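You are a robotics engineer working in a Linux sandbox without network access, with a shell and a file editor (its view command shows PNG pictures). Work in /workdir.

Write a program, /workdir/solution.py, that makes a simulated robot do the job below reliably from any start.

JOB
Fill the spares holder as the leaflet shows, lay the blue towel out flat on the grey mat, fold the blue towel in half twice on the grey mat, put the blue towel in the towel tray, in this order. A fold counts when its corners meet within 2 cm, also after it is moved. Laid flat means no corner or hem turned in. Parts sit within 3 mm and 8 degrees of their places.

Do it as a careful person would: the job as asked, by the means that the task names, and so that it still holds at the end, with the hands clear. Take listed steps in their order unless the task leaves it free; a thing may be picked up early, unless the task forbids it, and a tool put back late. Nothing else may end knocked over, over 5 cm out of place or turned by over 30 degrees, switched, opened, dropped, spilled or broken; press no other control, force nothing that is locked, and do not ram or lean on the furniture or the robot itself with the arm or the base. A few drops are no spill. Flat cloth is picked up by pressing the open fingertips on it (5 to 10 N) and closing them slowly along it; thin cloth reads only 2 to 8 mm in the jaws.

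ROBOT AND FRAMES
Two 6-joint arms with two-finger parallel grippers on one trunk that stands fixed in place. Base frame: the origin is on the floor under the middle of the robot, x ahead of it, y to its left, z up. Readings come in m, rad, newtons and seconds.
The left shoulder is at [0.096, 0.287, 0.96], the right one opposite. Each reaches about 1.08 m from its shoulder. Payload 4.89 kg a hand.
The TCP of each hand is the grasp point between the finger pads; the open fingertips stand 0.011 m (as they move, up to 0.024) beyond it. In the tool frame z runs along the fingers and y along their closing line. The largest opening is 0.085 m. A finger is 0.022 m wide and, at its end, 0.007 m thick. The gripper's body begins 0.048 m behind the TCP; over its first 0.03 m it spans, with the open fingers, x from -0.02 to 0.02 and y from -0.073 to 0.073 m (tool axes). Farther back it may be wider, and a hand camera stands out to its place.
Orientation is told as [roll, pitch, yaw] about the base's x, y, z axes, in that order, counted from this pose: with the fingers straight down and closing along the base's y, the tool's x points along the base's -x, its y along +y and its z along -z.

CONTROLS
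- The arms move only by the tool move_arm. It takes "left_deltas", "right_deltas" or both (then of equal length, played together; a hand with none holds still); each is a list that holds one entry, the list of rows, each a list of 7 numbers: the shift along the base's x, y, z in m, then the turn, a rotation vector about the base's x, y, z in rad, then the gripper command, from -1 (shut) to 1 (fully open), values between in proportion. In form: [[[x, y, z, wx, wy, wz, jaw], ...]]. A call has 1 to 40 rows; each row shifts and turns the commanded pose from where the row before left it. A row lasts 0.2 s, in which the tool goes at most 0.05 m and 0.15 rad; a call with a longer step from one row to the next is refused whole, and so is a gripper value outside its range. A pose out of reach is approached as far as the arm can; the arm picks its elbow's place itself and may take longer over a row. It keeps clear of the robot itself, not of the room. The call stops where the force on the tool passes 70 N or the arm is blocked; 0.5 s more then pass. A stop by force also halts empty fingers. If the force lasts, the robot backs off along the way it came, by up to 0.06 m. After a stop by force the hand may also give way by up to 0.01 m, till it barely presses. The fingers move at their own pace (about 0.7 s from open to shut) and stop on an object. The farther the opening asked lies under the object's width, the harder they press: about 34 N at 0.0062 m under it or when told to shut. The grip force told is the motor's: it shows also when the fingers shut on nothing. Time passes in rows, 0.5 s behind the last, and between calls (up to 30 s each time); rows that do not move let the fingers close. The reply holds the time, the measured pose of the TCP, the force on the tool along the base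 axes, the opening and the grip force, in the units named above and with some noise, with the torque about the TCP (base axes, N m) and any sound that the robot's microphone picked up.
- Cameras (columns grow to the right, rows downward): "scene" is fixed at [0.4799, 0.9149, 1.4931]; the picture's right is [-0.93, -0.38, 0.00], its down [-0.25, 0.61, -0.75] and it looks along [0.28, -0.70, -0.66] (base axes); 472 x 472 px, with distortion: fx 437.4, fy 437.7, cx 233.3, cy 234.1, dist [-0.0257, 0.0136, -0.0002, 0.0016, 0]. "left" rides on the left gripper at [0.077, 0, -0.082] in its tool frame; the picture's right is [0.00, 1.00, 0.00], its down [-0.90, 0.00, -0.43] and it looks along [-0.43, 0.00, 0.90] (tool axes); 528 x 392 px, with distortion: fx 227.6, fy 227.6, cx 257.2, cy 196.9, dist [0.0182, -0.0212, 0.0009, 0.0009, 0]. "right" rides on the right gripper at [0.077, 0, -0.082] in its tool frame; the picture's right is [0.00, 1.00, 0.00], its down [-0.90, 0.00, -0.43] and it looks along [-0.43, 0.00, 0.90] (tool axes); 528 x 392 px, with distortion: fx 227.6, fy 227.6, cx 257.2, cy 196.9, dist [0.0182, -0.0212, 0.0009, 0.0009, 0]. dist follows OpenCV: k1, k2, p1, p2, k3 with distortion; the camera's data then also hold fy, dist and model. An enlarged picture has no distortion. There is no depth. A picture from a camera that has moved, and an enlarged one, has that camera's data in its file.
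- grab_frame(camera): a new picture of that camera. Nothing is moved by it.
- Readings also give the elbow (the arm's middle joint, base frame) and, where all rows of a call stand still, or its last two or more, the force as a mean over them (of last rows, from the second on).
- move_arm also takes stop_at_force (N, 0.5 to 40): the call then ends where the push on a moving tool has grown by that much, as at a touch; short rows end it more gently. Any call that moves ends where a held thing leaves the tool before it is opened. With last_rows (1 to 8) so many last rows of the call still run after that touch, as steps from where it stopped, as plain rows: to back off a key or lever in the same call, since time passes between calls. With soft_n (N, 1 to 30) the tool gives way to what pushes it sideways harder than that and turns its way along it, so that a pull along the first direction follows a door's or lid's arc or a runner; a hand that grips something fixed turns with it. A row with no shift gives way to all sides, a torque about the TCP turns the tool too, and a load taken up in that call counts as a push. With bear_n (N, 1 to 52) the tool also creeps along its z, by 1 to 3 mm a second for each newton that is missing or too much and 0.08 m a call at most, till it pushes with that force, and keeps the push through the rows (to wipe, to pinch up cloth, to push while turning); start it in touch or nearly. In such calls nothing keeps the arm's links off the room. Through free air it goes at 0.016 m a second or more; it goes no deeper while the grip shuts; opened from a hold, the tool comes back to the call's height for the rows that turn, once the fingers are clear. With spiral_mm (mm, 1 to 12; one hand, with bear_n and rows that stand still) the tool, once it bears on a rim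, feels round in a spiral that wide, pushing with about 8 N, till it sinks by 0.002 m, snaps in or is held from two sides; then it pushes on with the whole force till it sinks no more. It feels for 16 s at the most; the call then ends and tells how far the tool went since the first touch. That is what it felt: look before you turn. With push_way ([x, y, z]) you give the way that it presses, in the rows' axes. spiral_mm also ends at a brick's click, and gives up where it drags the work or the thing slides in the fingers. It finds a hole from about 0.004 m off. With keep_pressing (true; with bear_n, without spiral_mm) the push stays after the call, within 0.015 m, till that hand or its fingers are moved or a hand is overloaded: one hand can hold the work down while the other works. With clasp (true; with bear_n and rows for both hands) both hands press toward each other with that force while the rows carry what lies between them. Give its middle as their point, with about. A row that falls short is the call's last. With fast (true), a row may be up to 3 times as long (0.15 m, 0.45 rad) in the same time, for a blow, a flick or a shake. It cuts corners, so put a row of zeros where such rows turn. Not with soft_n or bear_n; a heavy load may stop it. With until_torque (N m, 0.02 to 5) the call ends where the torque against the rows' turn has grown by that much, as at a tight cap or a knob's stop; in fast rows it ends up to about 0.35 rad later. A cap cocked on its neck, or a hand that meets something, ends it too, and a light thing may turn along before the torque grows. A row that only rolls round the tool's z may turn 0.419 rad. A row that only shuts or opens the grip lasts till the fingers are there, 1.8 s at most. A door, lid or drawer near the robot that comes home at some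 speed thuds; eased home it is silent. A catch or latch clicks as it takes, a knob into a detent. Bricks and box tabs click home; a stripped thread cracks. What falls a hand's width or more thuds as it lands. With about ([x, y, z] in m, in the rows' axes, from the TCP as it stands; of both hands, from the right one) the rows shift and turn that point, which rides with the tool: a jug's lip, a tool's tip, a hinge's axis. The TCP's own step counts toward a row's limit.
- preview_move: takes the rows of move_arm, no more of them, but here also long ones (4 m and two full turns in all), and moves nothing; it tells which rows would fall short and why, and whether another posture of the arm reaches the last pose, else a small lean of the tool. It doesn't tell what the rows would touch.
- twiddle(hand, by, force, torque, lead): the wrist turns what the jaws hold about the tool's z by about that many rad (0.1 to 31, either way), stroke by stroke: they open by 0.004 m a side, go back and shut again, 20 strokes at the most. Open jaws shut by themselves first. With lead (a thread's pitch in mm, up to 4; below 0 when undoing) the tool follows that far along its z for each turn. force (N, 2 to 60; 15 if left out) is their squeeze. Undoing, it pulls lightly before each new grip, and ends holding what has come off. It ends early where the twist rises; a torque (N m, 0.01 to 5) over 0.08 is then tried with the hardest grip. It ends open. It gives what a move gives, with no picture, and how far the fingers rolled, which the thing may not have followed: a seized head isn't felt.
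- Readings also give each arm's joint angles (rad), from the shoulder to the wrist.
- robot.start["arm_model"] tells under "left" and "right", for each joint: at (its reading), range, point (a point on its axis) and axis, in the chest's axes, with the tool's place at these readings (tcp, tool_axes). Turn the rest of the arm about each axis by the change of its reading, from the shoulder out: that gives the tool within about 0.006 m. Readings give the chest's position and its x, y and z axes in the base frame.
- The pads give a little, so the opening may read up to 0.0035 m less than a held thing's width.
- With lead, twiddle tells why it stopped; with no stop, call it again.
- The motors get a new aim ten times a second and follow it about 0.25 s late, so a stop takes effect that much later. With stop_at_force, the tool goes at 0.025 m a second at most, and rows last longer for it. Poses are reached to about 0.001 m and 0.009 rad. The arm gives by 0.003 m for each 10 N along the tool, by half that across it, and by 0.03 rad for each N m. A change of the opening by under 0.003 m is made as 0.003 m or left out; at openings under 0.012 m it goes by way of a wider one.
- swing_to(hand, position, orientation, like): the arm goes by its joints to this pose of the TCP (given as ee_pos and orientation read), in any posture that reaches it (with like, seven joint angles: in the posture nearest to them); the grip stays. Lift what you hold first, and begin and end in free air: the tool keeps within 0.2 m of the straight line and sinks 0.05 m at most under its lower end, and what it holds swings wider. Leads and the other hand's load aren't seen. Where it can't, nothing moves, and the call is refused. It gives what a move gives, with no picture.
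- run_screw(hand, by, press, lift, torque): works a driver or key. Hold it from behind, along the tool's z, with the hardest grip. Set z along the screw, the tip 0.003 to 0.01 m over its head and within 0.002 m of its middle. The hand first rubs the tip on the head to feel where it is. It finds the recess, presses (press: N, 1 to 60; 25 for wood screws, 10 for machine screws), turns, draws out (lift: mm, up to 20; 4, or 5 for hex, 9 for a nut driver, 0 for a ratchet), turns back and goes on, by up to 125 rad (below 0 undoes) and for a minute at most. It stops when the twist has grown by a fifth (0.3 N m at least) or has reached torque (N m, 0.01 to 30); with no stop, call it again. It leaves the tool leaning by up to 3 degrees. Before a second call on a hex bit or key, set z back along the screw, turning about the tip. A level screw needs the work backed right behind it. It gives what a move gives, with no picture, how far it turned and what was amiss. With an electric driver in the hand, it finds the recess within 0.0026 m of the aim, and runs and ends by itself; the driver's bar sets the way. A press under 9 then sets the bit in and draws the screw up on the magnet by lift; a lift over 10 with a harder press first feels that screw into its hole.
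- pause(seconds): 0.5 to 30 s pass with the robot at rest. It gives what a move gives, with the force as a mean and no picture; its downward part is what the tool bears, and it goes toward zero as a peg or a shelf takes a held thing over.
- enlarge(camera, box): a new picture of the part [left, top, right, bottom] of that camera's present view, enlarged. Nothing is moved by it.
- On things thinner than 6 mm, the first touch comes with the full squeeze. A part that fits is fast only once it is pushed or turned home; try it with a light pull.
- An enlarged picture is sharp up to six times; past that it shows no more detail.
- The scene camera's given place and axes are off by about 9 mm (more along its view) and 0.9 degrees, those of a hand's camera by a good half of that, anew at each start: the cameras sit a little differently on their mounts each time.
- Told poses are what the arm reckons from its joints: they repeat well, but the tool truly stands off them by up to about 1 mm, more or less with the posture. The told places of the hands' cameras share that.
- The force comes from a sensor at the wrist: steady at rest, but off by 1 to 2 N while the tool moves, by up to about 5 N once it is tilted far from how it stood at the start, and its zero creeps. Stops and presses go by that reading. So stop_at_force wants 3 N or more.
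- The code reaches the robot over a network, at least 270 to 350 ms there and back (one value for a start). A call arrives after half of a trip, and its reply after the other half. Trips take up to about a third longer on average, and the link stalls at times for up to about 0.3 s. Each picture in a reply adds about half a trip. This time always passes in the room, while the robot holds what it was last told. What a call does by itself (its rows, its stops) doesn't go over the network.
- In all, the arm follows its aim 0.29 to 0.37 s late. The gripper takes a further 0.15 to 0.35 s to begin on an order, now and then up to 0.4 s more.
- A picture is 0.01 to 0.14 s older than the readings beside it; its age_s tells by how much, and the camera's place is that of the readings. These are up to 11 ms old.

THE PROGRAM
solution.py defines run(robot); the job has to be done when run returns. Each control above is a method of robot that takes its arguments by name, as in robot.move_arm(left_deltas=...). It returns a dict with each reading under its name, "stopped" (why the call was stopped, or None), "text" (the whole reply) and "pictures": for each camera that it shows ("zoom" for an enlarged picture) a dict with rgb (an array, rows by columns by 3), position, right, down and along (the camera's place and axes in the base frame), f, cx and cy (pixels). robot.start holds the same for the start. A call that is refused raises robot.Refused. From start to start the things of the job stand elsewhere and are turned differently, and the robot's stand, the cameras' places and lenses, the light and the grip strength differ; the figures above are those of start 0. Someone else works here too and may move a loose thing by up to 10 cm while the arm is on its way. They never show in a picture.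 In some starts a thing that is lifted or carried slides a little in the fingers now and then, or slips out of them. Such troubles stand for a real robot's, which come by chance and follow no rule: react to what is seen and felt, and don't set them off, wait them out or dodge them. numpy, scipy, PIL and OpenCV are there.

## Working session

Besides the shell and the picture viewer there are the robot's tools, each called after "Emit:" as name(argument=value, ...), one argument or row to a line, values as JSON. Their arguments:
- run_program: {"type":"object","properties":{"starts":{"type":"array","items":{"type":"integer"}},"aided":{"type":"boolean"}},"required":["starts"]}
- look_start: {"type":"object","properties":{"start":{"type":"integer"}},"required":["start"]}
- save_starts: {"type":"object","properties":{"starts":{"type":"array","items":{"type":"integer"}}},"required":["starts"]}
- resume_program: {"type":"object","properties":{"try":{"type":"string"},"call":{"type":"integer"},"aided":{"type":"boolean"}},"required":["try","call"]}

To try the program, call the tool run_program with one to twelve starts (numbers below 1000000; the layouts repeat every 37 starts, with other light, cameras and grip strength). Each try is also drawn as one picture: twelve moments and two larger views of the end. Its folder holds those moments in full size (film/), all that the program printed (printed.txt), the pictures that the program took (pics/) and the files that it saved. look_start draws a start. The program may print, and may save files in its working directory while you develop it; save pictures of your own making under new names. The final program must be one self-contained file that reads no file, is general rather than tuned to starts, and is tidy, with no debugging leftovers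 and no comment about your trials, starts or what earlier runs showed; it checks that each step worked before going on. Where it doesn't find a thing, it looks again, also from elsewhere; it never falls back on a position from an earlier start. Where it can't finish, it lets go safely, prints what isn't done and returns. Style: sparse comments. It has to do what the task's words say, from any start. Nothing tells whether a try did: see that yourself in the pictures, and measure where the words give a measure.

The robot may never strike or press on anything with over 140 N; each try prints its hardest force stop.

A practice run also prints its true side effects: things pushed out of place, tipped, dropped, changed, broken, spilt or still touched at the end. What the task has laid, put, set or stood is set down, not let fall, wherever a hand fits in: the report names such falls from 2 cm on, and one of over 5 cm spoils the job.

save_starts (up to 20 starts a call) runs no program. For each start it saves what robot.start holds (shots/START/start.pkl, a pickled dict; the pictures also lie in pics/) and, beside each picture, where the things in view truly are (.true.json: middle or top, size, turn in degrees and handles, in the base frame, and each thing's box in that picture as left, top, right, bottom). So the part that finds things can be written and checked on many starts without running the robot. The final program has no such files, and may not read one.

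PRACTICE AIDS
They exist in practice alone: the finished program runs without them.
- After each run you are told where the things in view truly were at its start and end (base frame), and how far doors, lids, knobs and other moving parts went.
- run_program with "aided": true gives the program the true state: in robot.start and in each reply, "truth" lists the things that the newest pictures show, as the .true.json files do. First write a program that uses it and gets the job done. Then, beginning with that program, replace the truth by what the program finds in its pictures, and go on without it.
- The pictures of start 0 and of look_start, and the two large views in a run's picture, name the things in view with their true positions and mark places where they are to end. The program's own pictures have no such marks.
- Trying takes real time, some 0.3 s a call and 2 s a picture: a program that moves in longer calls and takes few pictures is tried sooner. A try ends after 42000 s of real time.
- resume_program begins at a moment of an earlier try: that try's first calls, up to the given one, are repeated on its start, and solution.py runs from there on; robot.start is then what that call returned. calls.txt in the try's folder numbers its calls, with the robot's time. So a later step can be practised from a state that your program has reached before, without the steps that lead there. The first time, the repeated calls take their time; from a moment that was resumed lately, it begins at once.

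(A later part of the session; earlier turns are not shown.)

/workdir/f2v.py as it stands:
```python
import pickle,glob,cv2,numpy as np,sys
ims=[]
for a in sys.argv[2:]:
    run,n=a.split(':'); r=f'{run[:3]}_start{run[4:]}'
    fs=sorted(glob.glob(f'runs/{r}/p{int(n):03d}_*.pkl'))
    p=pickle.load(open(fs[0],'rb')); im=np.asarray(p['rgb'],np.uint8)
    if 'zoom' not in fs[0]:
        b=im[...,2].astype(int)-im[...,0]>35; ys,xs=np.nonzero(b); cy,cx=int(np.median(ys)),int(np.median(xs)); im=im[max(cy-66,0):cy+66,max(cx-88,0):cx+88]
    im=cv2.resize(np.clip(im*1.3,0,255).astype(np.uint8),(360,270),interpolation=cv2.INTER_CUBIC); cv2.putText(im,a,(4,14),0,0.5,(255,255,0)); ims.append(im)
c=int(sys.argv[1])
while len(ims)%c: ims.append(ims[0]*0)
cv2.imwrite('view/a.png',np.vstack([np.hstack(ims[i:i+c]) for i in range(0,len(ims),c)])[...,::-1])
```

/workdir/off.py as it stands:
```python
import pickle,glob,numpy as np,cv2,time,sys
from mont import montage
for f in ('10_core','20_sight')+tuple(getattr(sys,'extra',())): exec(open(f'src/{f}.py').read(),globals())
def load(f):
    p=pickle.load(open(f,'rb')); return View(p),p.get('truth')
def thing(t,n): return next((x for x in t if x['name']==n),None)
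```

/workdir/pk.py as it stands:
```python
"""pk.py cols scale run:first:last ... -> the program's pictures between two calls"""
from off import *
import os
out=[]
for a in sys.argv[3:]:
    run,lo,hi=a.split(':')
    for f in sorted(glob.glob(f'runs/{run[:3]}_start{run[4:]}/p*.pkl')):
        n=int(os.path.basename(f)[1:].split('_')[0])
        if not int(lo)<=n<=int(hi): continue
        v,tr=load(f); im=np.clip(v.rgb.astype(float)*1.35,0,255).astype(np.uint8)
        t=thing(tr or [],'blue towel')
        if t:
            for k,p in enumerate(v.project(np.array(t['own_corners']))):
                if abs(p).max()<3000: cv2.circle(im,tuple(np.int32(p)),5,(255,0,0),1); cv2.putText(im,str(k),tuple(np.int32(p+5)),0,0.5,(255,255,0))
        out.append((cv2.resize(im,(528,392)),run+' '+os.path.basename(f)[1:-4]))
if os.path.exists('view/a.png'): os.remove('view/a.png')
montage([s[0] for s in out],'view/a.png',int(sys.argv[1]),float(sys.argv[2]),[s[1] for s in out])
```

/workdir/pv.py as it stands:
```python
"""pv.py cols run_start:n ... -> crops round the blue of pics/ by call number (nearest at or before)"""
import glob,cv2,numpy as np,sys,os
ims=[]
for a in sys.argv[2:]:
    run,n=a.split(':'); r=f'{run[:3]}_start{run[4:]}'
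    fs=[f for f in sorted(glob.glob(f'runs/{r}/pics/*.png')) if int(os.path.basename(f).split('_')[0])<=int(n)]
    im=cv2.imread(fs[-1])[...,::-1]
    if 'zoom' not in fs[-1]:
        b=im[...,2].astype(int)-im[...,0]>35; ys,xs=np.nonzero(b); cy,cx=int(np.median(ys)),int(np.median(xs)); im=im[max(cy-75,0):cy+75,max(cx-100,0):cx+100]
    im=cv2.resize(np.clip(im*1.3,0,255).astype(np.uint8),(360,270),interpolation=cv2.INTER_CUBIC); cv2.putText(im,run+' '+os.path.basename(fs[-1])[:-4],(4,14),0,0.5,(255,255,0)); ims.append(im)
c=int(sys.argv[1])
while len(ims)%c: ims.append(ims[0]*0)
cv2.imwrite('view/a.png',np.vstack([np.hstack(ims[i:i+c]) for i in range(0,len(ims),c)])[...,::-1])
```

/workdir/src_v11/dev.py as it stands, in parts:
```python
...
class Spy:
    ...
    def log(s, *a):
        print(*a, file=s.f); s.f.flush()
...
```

View /workdir/view/a.png

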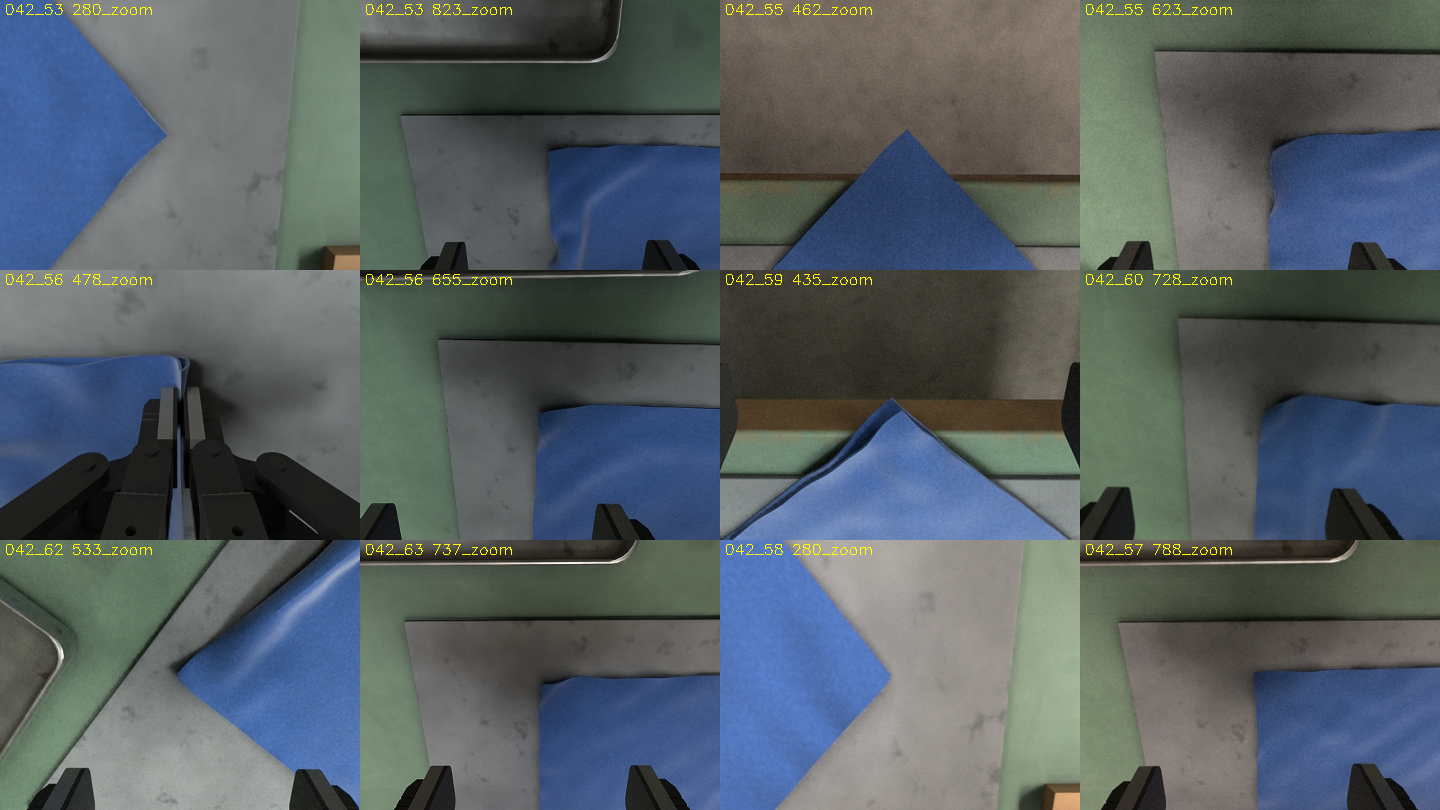

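```bash
cd /workdir && rm pv.py view/a.png; python3 f2v.py 4 042_53:282 042_53:827 042_55:462 042_55:629 042_56:481 042_56:662 042_59:435 042_60:735 042_63:533 042_63:743 042_58:280 042_57:792; grep -B22 "centre 462" runs/042_start55/log.txt | cut -c1-220 | head -12; grep -B22 "centre 282" runs/042_start53/log.txt | cut -c1-220 | head -16
```

```text
447 move_arm wall 2144 t 1108.9 | l [0.5809, 0.3088, 1.0393] F [0.2, 0.1, -0.7] w 0.0136 | r [0.6888, 0.0901, 0.8375] F [0.2, -0.3, -0.5] w 0.0853 
448 enlarge wall 2144 towel [[0.771, 0.091, 0.749], [0.771, 0.076, 0.747], [0.774, 0.088, 0.748], [0.772, 0.085, 0.753]] open 0.26 top 0.761
# gap 448 [2. 3.] @ [0.773 0.09 ] [0. 1.]
449 move_arm wall 2145 t 1111.6 | r [0.7889, -0.1047, 0.8773] F [-0.4, -1.0, 0.1] w 0.0704 
450 enlarge wall 2146 towel [[0.771, 0.091, 0.749], [0.771, 0.076, 0.747], [0.774, 0.088, 0.748], [0.772, 0.085, 0.753]] open 0.26 top 0.761
# tip 450 right [ 0.7883 -0.1128] [-1.7  1.2] true [-17. 189.]
451 move_arm wall 2147 t 1114.2 | r [0.7866, -0.1025, 0.8177] F [-0.2, -0.9, -0.8] w 0.0552 
452 move_arm wall 2148 t 1115.5 | r [0.7865, -0.1023, 0.7699] F [-0.3, -0.6, 0.1] w 0.0552 
453 move_arm wall 2153 t 1117.6 | r [0.7865, -0.1022, 0.7667] F [-2.4, -1.8, 6.0] w 0.0556 {'bear_n': 6}
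454 move_arm wall 2163 t 1119.6 | r [0.786, -0.0778, 0.7702] F [0.0, -3.8, 4.5] w 0.0028 {'bear_n': 6}
455 move_arm wall 2171 t 1121.0 | r [0.7844, -0.0765, 0.7851] F [0.0, -1.0, 0.0] w 0.0028 
# grip 455 0.055 [('right', 0.0028, 0.11)]
267 move_arm wall 996 t 655.2 | l [0.6958, 0.1978, 0.8384] F [0.0, 0.3, 0.1] w 0.085 | r [0.5788, -0.3106, 1.0402] F [-1.3, -0.3, -0.5] w 0.085 
268 enlarge wall 996 towel [[0.775, 0.198, 0.752], [0.769, 0.188, 0.745], [0.771, 0.187, 0.746], [0.769, 0.194, 0.746]] open 0.26 top 0.766
# gap 268 [ 3. 11.] @ [0.7775 0.198 ] [0. 1.]
269 move_arm wall 998 t 658.7 | r [0.7946, 0.0018, 0.8778] F [-0.7, 0.4, -0.8] w 0.0698 
270 enlarge wall 999 towel [[0.775, 0.198, 0.752], [0.769, 0.188, 0.745], [0.771, 0.187, 0.746], [0.769, 0.194, 0.746]] open 0.26 top 0.766
# tip 270 right [ 0.7968 -0.0086] [-0.75  -0.625] true [-26. 196.]
271 move_arm wall 999 t 660.9 | r [0.7974, 0.0012, 0.8184] F [-0.7, 0.0, 0.0] w 0.0554 
272 move_arm wall 1001 t 662.2 | r [0.7974, 0.0016, 0.7711] F [-0.2, 0.4, 0.5] w 0.0554 
273 move_arm wall 1006 t 664.3 | r [0.7971, 0.0018, 0.767] F [-1.8, -1.0, 7.1] w 0.0558 {'bear_n': 6}
274 move_arm wall 1017 t 666.3 | r [0.796, 0.0267, 0.7703] F [-0.8, -4.1, 5.2] w 0.0059 {'bear_n': 6}
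275 move_arm wall 1025 t 667.8 | r [0.7954, 0.0274, 0.7848] F [-1.1, -0.3, -0.5] w 0.0059 
# grip 275 0.055 [('right', 0.0059, 0.11)]
276 move_arm wall 1049 t 673.0 | r [1.0137, -0.3335, 0.7863] F [0.0, 0.6, -0.8] w 0.0031 
277 move_arm wall 1056 t 674.9 | r [1.0147, -0.3332, 0.7862] F [-0.7, 0.4, -1.1] w 0.016 
278 move_arm wall 1062 t 677.6 | r [1.0395, -0.3569, 0.8517] F [-0.5, 0.1, -1.1] w 0.016 
279 move_arm wall 1063 t 680.3 | l [0.5804, 0.4098, 1.0396] F [-0.6, 0.2, 0.0] w 0.085 | r [0.793, -0.28, 1.0855] F [-0.7, 0.9, -0.9] w 0.085 
```

View /workdir/view/a.png

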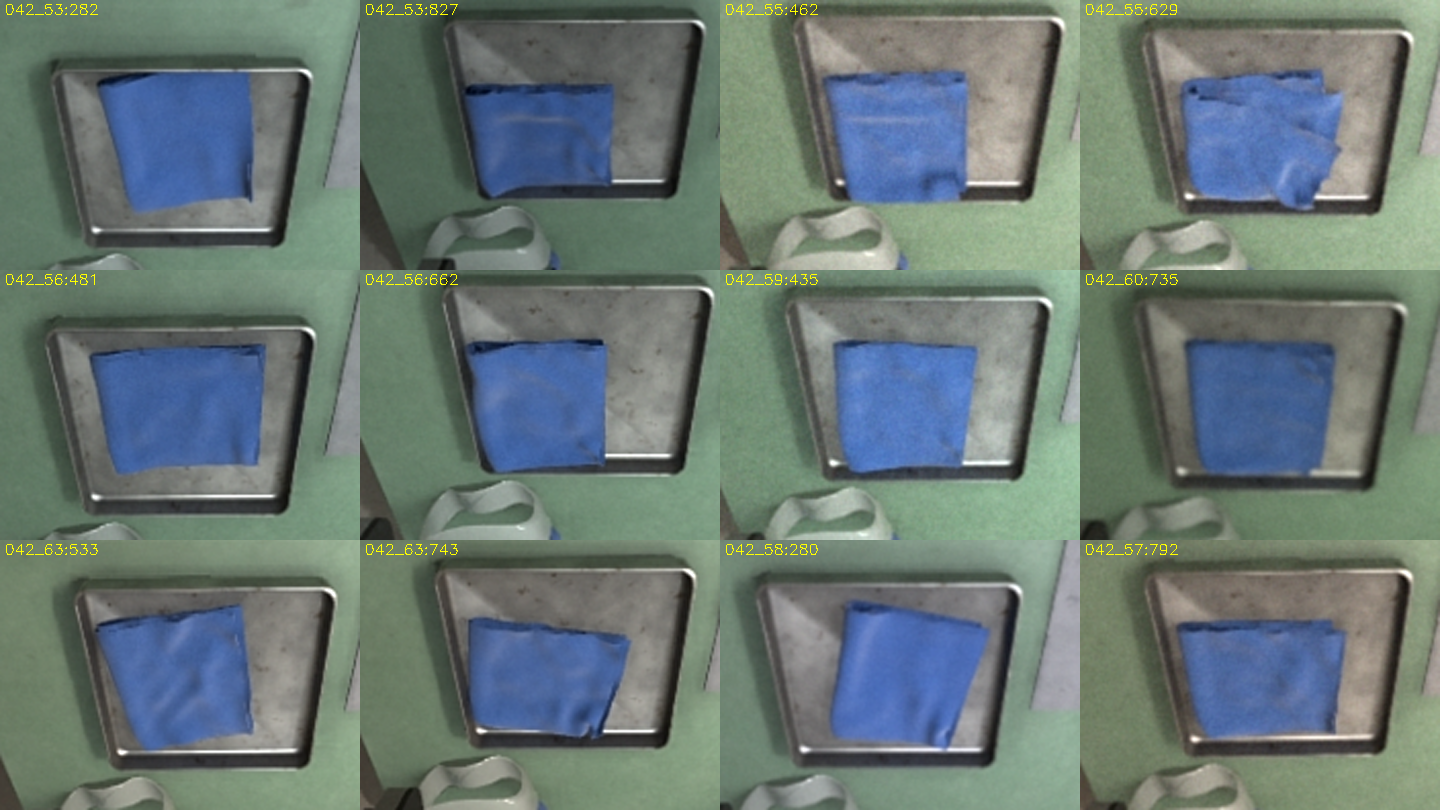

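```bash
cd /workdir && cat > t_c.py <<'E'
import glob,re,sys,numpy as np
for d in sorted(glob.glob(f'runs/{sys.argv[1]}_start*')):
    L=open(d+'/log.txt').read().split('\n')
    for i,l in enumerate(L):
        if l.startswith('# centre'):
            c=np.array([float(v) for v in l.split('[')[1].split(']')[0].split()])
            j=max(k for k in range(i) if L[k].startswith('# grip'))
            w0=float(re.search(r"'right', ([\d.]+)",L[j]).group(1)); w1=float(re.search(r' w ([\d.]+)',L[j+1]).group(1))
            k=max(k for k in range(j) if L[k].startswith('# tip'))
            tip=np.array([float(v) for v in L[k].split('[')[1].split(']')[0].split()]); tr=np.array([float(v) for v in L[k].split('[')[3].split(']')[0].split()])
            r=max(k for k in range(i) if L[k].startswith('# result tray'))
            cs=np.array(eval(L[r].split('] ',1)[1])).mean(0)
            print(d[-2:],l.split()[2],'w %.1f %.1f'%(w0*1e3,w1*1e3),'along %4.0f across %4.0f'%(c@[.707,-.707],c@[.707,.707]),'diag %.0f'%np.hypot(*tr),'open corner',cs[:2].round(),'along %.0f'%(cs[:2]@[.707,-.707]+104), L[r].split('gaps')[1].split(']')[0].split(',')[-1])
E
python3 t_c.py 042
```

```text
53 282 w 5.9 3.1 along   -5 across  -15 diag 198 open corner [-102.   51.] along -4  14
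53 827 w 3.5 3.5 along   60 across    0 diag 184 open corner [-28.  28.] along 64  24
54 279 w 3.6 3.6 along    7 across    1 diag 202 open corner [-69.  67.] along 8  9
55 462 w 2.8 2.8 along   54 across   10 diag 190 open corner [-40.  31.] along 54  13
55 629 w 3.6 3.6 along   34 across    7 diag 167 open corner [-35.  51.] along 43  86
56 281 w 3.2 3.2 along   -2 across  -12 diag 206 open corner [-90.  60.] along -3  9
56 481 w 4.7 4.7 along   -3 across  -12 diag 199 open corner [-82.  68.] along -2  16
56 662 w 3.2 3.2 along   62 across   -4 diag 204 open corner [-46.  22.] along 56  10
56 869 w 3.2 2.9 along   27 across    3 diag 203 open corner [-61.  48.] along 27  12
57 280 w 5.2 3.5 along   -3 across  -11 diag 203 open corner [-90.  59.] along -1  6
57 605 w 3.5 3.2 along   23 across   -6 diag 199 open corner [-69.  46.] along 23  10
57 792 w 2.9 2.9 along   31 across    3 diag 193 open corner [-44.  55.] along 34  19
58 280 w 3.7 3.2 along   -3 across   14 diag 194 open corner [-56.  90.] along 1  13
58 460 w 3.7 3.7 along   -7 across   -3 diag 198 open corner [-73.  80.] along -4  11
58 638 w 5.5 5.3 along   14 across   -5 diag 191 open corner [-64.  62.] along 15  14
59 281 w 4.3 4.3 along  -10 across  -10 diag 203 open corner [-92.  67.] along -8  9
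59 435 w 3.6 3.6 along   41 across    4 diag 201 open corner [-47.  47.] along 37  6
59 704 w 3.2 3.2 along   -6 across   -5 diag 198 open corner [-78.  75.] along -5  11
60 279 w 5.1 3.5 along   -0 across   -9 diag 200 open corner [-84.  63.] along 0  11
60 468 w 3.1 3.1 along   29 across    4 diag 191 open corner [-42.  61.] along 31  15
60 735 w 2.7 2.7 along   28 across    8 diag 188 open corner [-49.  52.] along 33  27
60 911 w 4.7 4.7 along   22 across  -14 diag 195 open corner [-69.  44.] along 24  15
61 311 w 3.9 3.9 along   -9 across    1 diag 196 open corner [-80.  76.] along -6  18
61 486 w 4.8 4.8 along   -7 across   -7 diag 200 open corner [-82.  74.] along -6  10
62 835 w 3.6 3.6 along   22 across   -5 diag 199 open corner [-69.  48.] along 22  9
63 533 w 4.7 3.2 along   26 across  -16 diag 191 open corner [-80.  27.] along 28  15
63 743 w 3.2 3.2 along   42 across    3 diag 193 open corner [-26.  57.] along 45  15
64 277 w 4.8 4.4 along   -2 across  -14 diag 199 open corner [-95.  55.] along -2  10
64 453 w 2.8 2.8 along    1 across   -7 diag 199 open corner [-79.  66.] along 2  12
```

```bash
cd /workdir && python3 res.py 042 54 55 57 62 63 53; python3 pk.py 4 0.7 042_54:570:584 042_63:134:147 042_60:506:512
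```

```text
== 53 (4801s): <29 where it was> .71 L364 a203 .98 .99 T F.0 
   f1@228 5,11 162x286/519 (3,1) (2,5) | f2@264 14 142x164/261 (3,11) | tr@282 14 142x166/255 (2,2) END L377 a186 .87 .95 T F99 F97 .89 <380 be picked up> .86 .80 <393 be picked up> .78 L342 DBL a193 .41 L341 DBL a150 .41 L338 a201 .81 .80 <564 be picked up> .79 .78 T F99 inr .93 .95 T .98 ifr .98 .99 .97 T F99 .86 .85 T .94 ifl ifr .95 .97 .94 T .95 inr .96 ifr .96 .98 T F97 
   f1@773 7,16 141x326/509 (3,1) (9,6) | f2@809 22 147x155/244 (6,9) | tr@827 24 <827 in the tray> L322
== 54 (3259s): L339 a195 .98 .99 T F.0 
   f1@225 3,6 162x286/519 (3,1) (5,3) | f2@261 8 138x166/252 (3,6) | tr@279 9 139x167/256 (1,2) END L283 L294 L304 L304 a140 .51 L360 DBL a217 .70 T T .73 <513 the table's edge> L347 a237 .48 <577 where it lay> <584 where it lay> <591 where it lay> <598 where it lay> <605 where it lay> <612 where it lay> <619 where it lay> <626 where it lay> <633 where it lay> <640 where it lay> <647 where it lay> END-UNDONE
== 55 (3210s): <99 where it was> L333 L325 a159 .54 L281 <256 the right hand> L258 L313 L338 .73 a189 .97 inl .96 .98 T 1.00 inr 1.00 F98 T F98 
   f1@408 2,14 161x286/516 (3,4) (3,4) | f2@444 15 141x163/255 (2,3) | tr@462 13 <462 in the tray> L340 a223 .85 .84 .82 T F99 
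   f1@579 13,20 141x325/490 (3,9) (2,2) | f2@615 94 168x171/270 | tr@629 86 <629 in the tray> END-UNDONE
== 57 (4863s): L351 a189 .97 .99 T F.0 
   f1@226 2,11 162x285/520 (1,1) (3,3) | f2@262 5 136x164/247 (2,6) | tr@280 6 139x167/256 (2,2) END L317 L322 a218 .59 L328 L319 L343 a164 .85 .77 .78 .77 <480 be picked up> .77 .76 .74 T .97 F98 T F99 
   f1@551 7,10 160x288/520 (1,1) (1,2) | f2@587 12 138x169/251 (9,9) | tr@605 10 138x169/253 (3,7) END <632 the right hand> L245 L330 a217 .74 .75 T F98 
   f1@738 2,13 141x324/508 (3,2) (1,2) | f2@774 17 142x165/260 (2,2) | tr@792 19 153x162/268 (18,19) <796 corners don't meet> <822 the right hand> L315 L333 a183 .86 inr .87 .87 T F98
== 62 (4766s): L368 a199 .98 .96 <205 the left hand> L231 L322 a162 .38 L294 L332 DBL a207 .76 T .73 .75 T .91 inl .90 ifl ifr .89 .80 .81 T .91 ifl ifr .91 .87 <468 be picked up> .86 <481 the right hand> L289 L371 a167 .69 inr .70 T .80 .77 T .80 .78 .78 T .83 L336 a158 .78 inr .79 T .94 .97 T F98 
   f1@781 10,16 160x289/523 (2,2) (1,5) | f2@817 11 141x164/252 (9,13) | tr@835 9 143x170/259 (4,9) END
== 63 (3789s): <140 where it lay> <147 where it lay> L237 L312 <199 the right hand> L305 L355 a175 .65 inr <292 each other's way> <298 each other's way> <302 each other's way> L353 DBL a148 <368 the left hand> .23 L322 L325 a198 .96 inl .97 .96 T F99 
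   f1@479 14,22 161x288/518 (5,1) (1,0) | f2@515 17 140x164/255 (5,11) | tr@533 15 143x170/261 (2,5) END L237 L246 L252 L340 a211 .87 .96 T F99 
   f1@689 6,19 142x320/490 (1,2) (1,1) | f2@725 15 143x163/259 (2,1) | tr@743 15 150x164/268 (7,8) END
```

View /workdir/view/a.png

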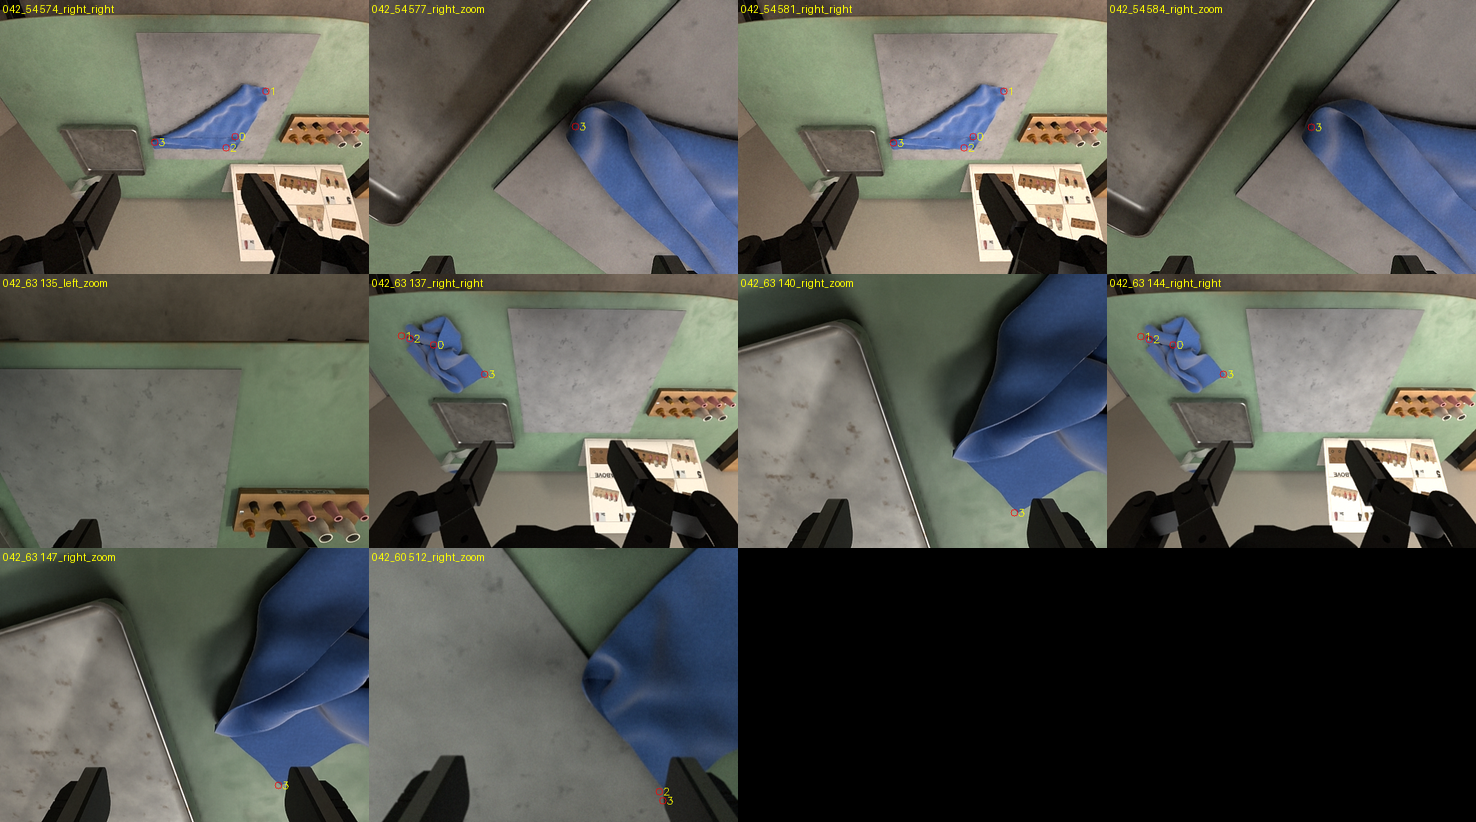

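```bash
cd /workdir
cat t_dry8.py | head -70; cat final.py; sed -n '/^# survey 27[0-9]/,/^# trouble 302/p' runs/042_start63/log.txt | grep '^#' | cut -c1-200 | tail -14
```

```text
from t_dry import *
for mat in ((0.871,-0.1),(0.871,0.1),(0.871,0),(0.821,0.0),(0.821,-0.1),(0.821,0.1)):
    A,B=setup(mat); S=Spreading(A,B); F=Folding(A,B); print(mat)
    A.robot.thing=lambda n:{'own_corners':[[0,0,0]]*4,'lies_open':1,'top_z':0,'top':[0,0,0]}
    low=[1,None]; bend=[9]; rows0=A.rows
    def rows(legs):
        a0=dict(A.aim); r=rows0(legs)
        for leg in legs:
            for h in HANDS:
                if h in leg:
                    for f in np.linspace(0,1,6):
                        p=a0[h]+f*(leg[h]-a0[h]); bend[0]=min(bend[0],A.spare_bend(h,p))
                        b=A.balls(h,p,A.opening[h]); b=np.r_[b[:-6],b[-2:]]
                        gap=np.hypot(np.maximum(B.edge-b[:,0],0),np.maximum(b[:,2]-.744,0))-b[:,3]
                        if gap.min()<low[0]: low[:]=gap.min(),(h,int(np.argmin(gap)))
                    a0[h]=leg[h]
        return r
    A.rows=rows
    def att(name,fn):
        low[0]=1; bend[0]=9
        try: fn()
        except Trouble as e: print(name,L,W,'TROUBLE',e)
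        if low[0]<0.02: print(name,'low',low)
        if bend[0]<0.03: print(name,'bend',bend)
    for L,W in (TOWEL,TOWEL[::-1]):
        poly[0]=[(0.06,0.0),(-0.15,0.0),(-0.2,-0.42),(-0.02,-0.2)]; tp=S.take_peak
        def peak(sh): poly[0]=[(0.07,0.18),(-0.1,-0.06),(0.07,-0.22)]; tp(S.survey('left',.05))
        S.take_peak=peak; att('open_out',lambda:S.open_out(S.survey())); S.set_down(); S.take_peak=tp
        poly[0]=rect(-.175,L-.175,-W/2-.01,W/2-.01); c=S.survey().named()
        att('iron',lambda:[S.iron(h,c["near", h], -way) for h, way in S.diagonals(c, "near").items()])
        att('ironfar',lambda:[S.iron(h,c["far", h]+[.05,0], -way) for h, way in S.diagonals(c, "far").items()]); S.survey()
        for sp in (.135,):
            def small():
                yaws=(-np.pi/4,-3*np.pi/4)
                A.move({'right':A.tips('right',B.mat+[.06,-.18],B.mat_z+.02,0),'right_width':0.0})
                S.pinch_behind(B.mat+[.06-.058-sp*.6,-.18+sp*.8])
                S.comb(S.hang((-0.1, S.lane), 0.35, np.clip(S.span() - 0.012, 0.18, 0.22), 0.19, 1.0, yaws), yaws, 0.27, 0.012)
            att(f'small{sp}',small); att('down',S.set_down); S.survey()
        d0=S.drag
        def drag(s): d0(s); poly[0]=rect(-.242,L-.242,-W/2+S.lane,W/2+S.lane)
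        S.drag=drag; att('turn',lambda:S.turn_over(S.survey())); S.drag=d0
        poly[0]=rect(-.175,L-.175,-W/2-.01,W/2-.01)
        att("flat",lambda:print(F.lies_flat(F.survey(),0),end=" "))
        att('fold1',lambda:F.first_fold(F.survey()))
        w=heading(ASLANT); l=across(w); H=L/2
        N=np.array([-.245,-.707*(W-H)/2-.015]); poly[0]=[N,N+w*H,N+w*H+l*W,N+l*W]
        att('chk1',lambda:F.check_fold(F.survey(x=-.22),1,((0,1),(-1,0)),1)); att('fold2',lambda:F.second_fold(F.survey(x=-.22),0)); F.set_down()
        N=N+l*W/2; poly[0]=[N,N+w*H,N+w*H+l*W/2,N+l*W/2]; att('chk2',lambda:F.check_fold(F.survey(y=0),2,((0,1),),1)); att('tray',lambda:(F.find_tray(),F.to_tray(F.survey(y=0)))); poly[0]=rect(.07,.23,-.415,-.275); att('chk3',lambda:F.check_fold(F.survey(x=-.02,y=-.33),2,((-1,1),),1)); F.tray=np.array(mat)+[.15,-.345]; att("out",lambda:F.out_of_tray(F.survey())); att("withdraw",A.withdraw)
import re,glob
s=''.join(open(f).read() for f in sorted(glob.glob('/workdir/src/[1-9]0_*.py')))
s=s.replace("    def note(self, *a):\n        pass\n\n","")
s=re.sub(r'^ *self\.note\(.*\n','',s,flags=re.M)
assert 'note(' not in s
open('/workdir/final_solution.py','w').write(s); compile(s,'s','exec'); print(len(s.split('\n')),'lines, longest',max(map(len,s.split('\n'))))
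```

```bash
cd /workdir && cat src/20_sight.py
```

```text
USUAL_TABLE_HEIGHT = 0.74
MAT = 0.39
MAT_THICKNESS = 0.004
EDGING = 0.004
TRAY = np.array([0.226, 0.236])
TRAY_RIM = 0.03


def shares(rgb, blur=0.7):
    """Red, green and blue relative to their mean, and that mean."""
    f = cv2.GaussianBlur(rgb.astype(np.float32), (0, 0), blur)
    mean = f.mean(-1)
    return (f + 4) / (mean[..., None] + 4), mean


def greenness(rgb):
    share, _ = shares(rgb, 1.0)
    return share[..., 1] - np.maximum(share[..., 0], share[..., 2])


def clear_of_fingers(view, points):
    """Which points lie in the picture and aren't hidden by the open gripper."""
    local = (points - view.place) @ view.axes
    u, v = np.moveaxis(local[..., :2] / np.maximum(local[..., 2:], 1e-3), -1, 0)
    pixels = view.project(points)
    inside = np.all((pixels > 1) & (pixels < np.array(view.rgb.shape[1::-1]) - 2), -1)
    return inside & (local[..., 2] > 0.02) & ((v < 0.13) | (abs(u) < 0.24) & (v < 0.55))


def find_rectangle(views, grid, z, size, near=None):
    """Middle of the grey rectangle of this size that has the green table round it, and how well it fits."""
    total, seen = np.zeros(grid.shape), np.zeros(grid.shape)
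    for view in views:
        clear = clear_of_fingers(view, grid.points(z))
        total += clear * np.clip((greenness(view.plan(grid, z)) - 0.07) / 0.04, -1, 1)
        seen += clear
    green = total / np.maximum(seen, 1)

    def summed(margin):
        cells = np.round((size + 2 * margin) / grid.cell).astype(int) | 1
        return ndimage.uniform_filter(green, cells, mode="constant") * cells.prod(), cells.prod()

    (outer, n_outer), (edge, n_edge), (inner, n_inner) = summed(0.014), summed(0), summed(-0.014)
    score = ((outer - edge) / (n_outer - n_edge) - (edge - inner) / (n_edge - n_inner) - inner / n_inner) / 3
    best = np.unravel_index(np.argmax(score), score.shape)
    return grid.place(best[::-1]), score[best]


def speckle_matches(views, grid, z, search):
    """Pixels at which two views show the same patch of the mat."""
    half, plans = 24, []
    for view in views:
        grey = view.plan(grid, z).astype(np.float32).mean(-1)
        points = grid.points(z)
        clear = clear_of_fingers(view, points) & (np.linalg.norm(points - view.place, axis=-1) < 0.5)
        band = cv2.GaussianBlur(grey, (0, 0), 1.2) - cv2.GaussianBlur(grey, (0, 0), 5)
        plans.append((np.clip(band, -8, 8), ndimage.minimum_filter(clear, 2 * half + 9)))
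    matches, reach = [], half + search
    for row in range(reach, grid.shape[0] - reach, 36):
        for column in range(reach, grid.shape[1] - reach, 36):
            for i, j in itertools.combinations([k for k, plan in enumerate(plans) if plan[1][row, column]], 2):
                patch = plans[i][0][row - half:row + half + 1, column - half:column + half + 1]
                area = plans[j][0][row - reach:row + reach + 1, column - reach:column + reach + 1]
                score = cv2.matchTemplate(area, patch, cv2.TM_CCOEFF_NORMED)
                r, c = np.unravel_index(np.argmax(score), score.shape)
                if score[r, c] > 0.55 and 0 < min(r, c) and max(r, c) < 2 * search:
                    shift = np.array([c + peak_offset(score[r, c - 1:c + 2]), r + peak_offset(score[r - 1:r + 2, c])]) - search
                    ends = grid.place([(column, row), (column, row) + shift])
                    matches.append((i, j, *(views[k].project([*xy, z]) for k, xy in zip((i, j), ends))))
    return matches


def peak_offset(three):
    a, b, c = three
    return 0.5 * (a - c) / min(a - 2 * b + c, -1e-9)


def fit_mounts(shots, mat, z):
    """How each hand camera sits on its mount, from views of the mat's speckles at height z."""
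    views = [view for _, view in shots]
    grid = Grid(mat, MAT / 2 - 0.006, 0.001)
    spread = np.tile([0.005] * 3 + [0.01] * 3, 2)
    mounts = np.zeros(12)

    def mount(values):
        for hand, view in shots:
            view.set_mount(values[:6] if hand == "left" else values[6:])

    for search in (22, 4):
        matches = speckle_matches(views, grid, z, search)
        if len(matches) < 40:
            raise Trouble("too little of the mat was seen to set up the cameras")
        owners = np.array([m[:2] for m in matches])
        pixels = np.array([m[2:] for m in matches])

        def misfit(values):
            mount(values)
            places = np.zeros(pixels.shape)
            for k in np.unique(owners):
                places[owners == k] = views[k].on_level(pixels[owners == k], z)
            return np.r_[(places[:, 0] - places[:, 1]).ravel() / 0.0005, values / spread]

        fit = least_squares(misfit, mounts, x_scale=spread, loss="soft_l1" if search > 4 else "cauchy")
        mounts = fit.x
        mount(mounts)
    return {"left": mounts[:6], "right": mounts[6:]}, 0.0005 * np.median(abs(fit.fun)), len(matches)


class Bench:
    """The table and the mat; finding them also sets up the hand cameras."""

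    def __init__(self, arms):
        self.arms = arms
        self.set_height(USUAL_TABLE_HEIGHT)
        self.find_mat()
        self.feel_height()
        self.set_up_cameras()

    def set_height(self, table_z):
        self.table_z, self.mat_z = table_z, table_z + MAT_THICKNESS

    def floor(self, xy):
        return np.where(np.abs(xy[..., :2] - self.mat).max(-1) < MAT / 2, self.mat_z, self.table_z)

    def aside(self, hand):
        return pose([0.58, self.mat[1] + SIDE[hand] * 0.36], self.table_z + 0.3)

    def find_mat(self):
        arms = self.arms
        for x, y, lean in ((0.66, 0.2, 0.15), (0.6, 0.3, 0.25), (0.74, 0.15, 0.1)):
            arms.move({**{h: pose((x, SIDE[h] * y), self.table_z + 0.34, 0, (lean, 0)) for h in HANDS}, **{h + "_width": FULL_OPEN for h in HANDS}})
            self.first_shots = [(h, arms.look(h)) for h in HANDS]
            self.mat, score = self.mat_in(self.first_shots)
            if score > 0.45:
                return
        raise Trouble("the grey mat was not found")

    def mat_in(self, shots):
        return find_rectangle([view for _, view in shots], Grid((0.85, 0), np.array([0.45, 0.55]), 0.002), self.mat_z, np.array([MAT, MAT]))

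    def near_edge(self):
        """The x at which the table ends on the robot's side."""
        grid = Grid(self.mat - [MAT / 2 + 0.06, 0], np.array([0.055, 0.15]), 0.001)
        green = np.mean([np.median(greenness(view.plan(grid, self.table_z)), axis=1) for _, view in self.first_shots], axis=0)
        row = np.argmax(green)
        row += np.argmax(green[row:] < green.max() / 2)
        return grid.place((0, row))[0] - EDGING

    def feel_height(self):
        arms = self.arms
        spots = {h: arms.tips(h, self.mat + [-0.1, SIDE[h] * 0.11], self.mat_z + 0.012, 0) for h in HANDS}
        arms.move({**{h: raised(p, 0.1) for h, p in spots.items()}, **{h + "_width": 0.0 for h in HANDS}}, {**spots, "step": 0.03})
        arms.move({**spots, "rows": 14}, bear_n=5)
        heights = [fingertips(arms.measured(h))[2] for h in HANDS if arms.force(h)[2] > 3]
        if heights:
            self.set_height(np.mean(heights) + 0.0002 - MAT_THICKNESS)
        arms.move({h: raised(p, 0.1) for h, p in spots.items()})

    def set_up_cameras(self):
        arms, shots = self.arms, list(self.first_shots)
        for yaw, height, lean, x in ((1.4, 0.21, 0.0, -0.08), (0.0, 0.14, 0.4, -0.02), (-1.4, 0.21, 0.0, -0.08), (-2.8, 0.16, 0.0, -0.04)):
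            leg = {h: pose(self.mat + [x, SIDE[h] * 0.19], self.table_z + height, SIDE[h] * yaw, (lean, 0)) for h in HANDS}
            arms.move({**leg, **{h + "_width": FULL_OPEN for h in HANDS}})
            shots += [(h, arms.look(h)) for h in HANDS]
        arms.mount = fit_mounts(shots, self.mat, self.mat_z)[0]
        self.mat = self.mat_in(self.first_shots)[0]
        self.edge = self.near_edge()
        grid = Grid(self.mat, MAT / 2 - 0.02, 0.004)
        self.grey = {h: np.median(view.plan(grid, self.mat_z)[clear_of_fingers(view, grid.points(self.mat_z))], 0) for h, view in self.first_shots}
        arms.move({h: self.aside(h) for h in HANDS})
```

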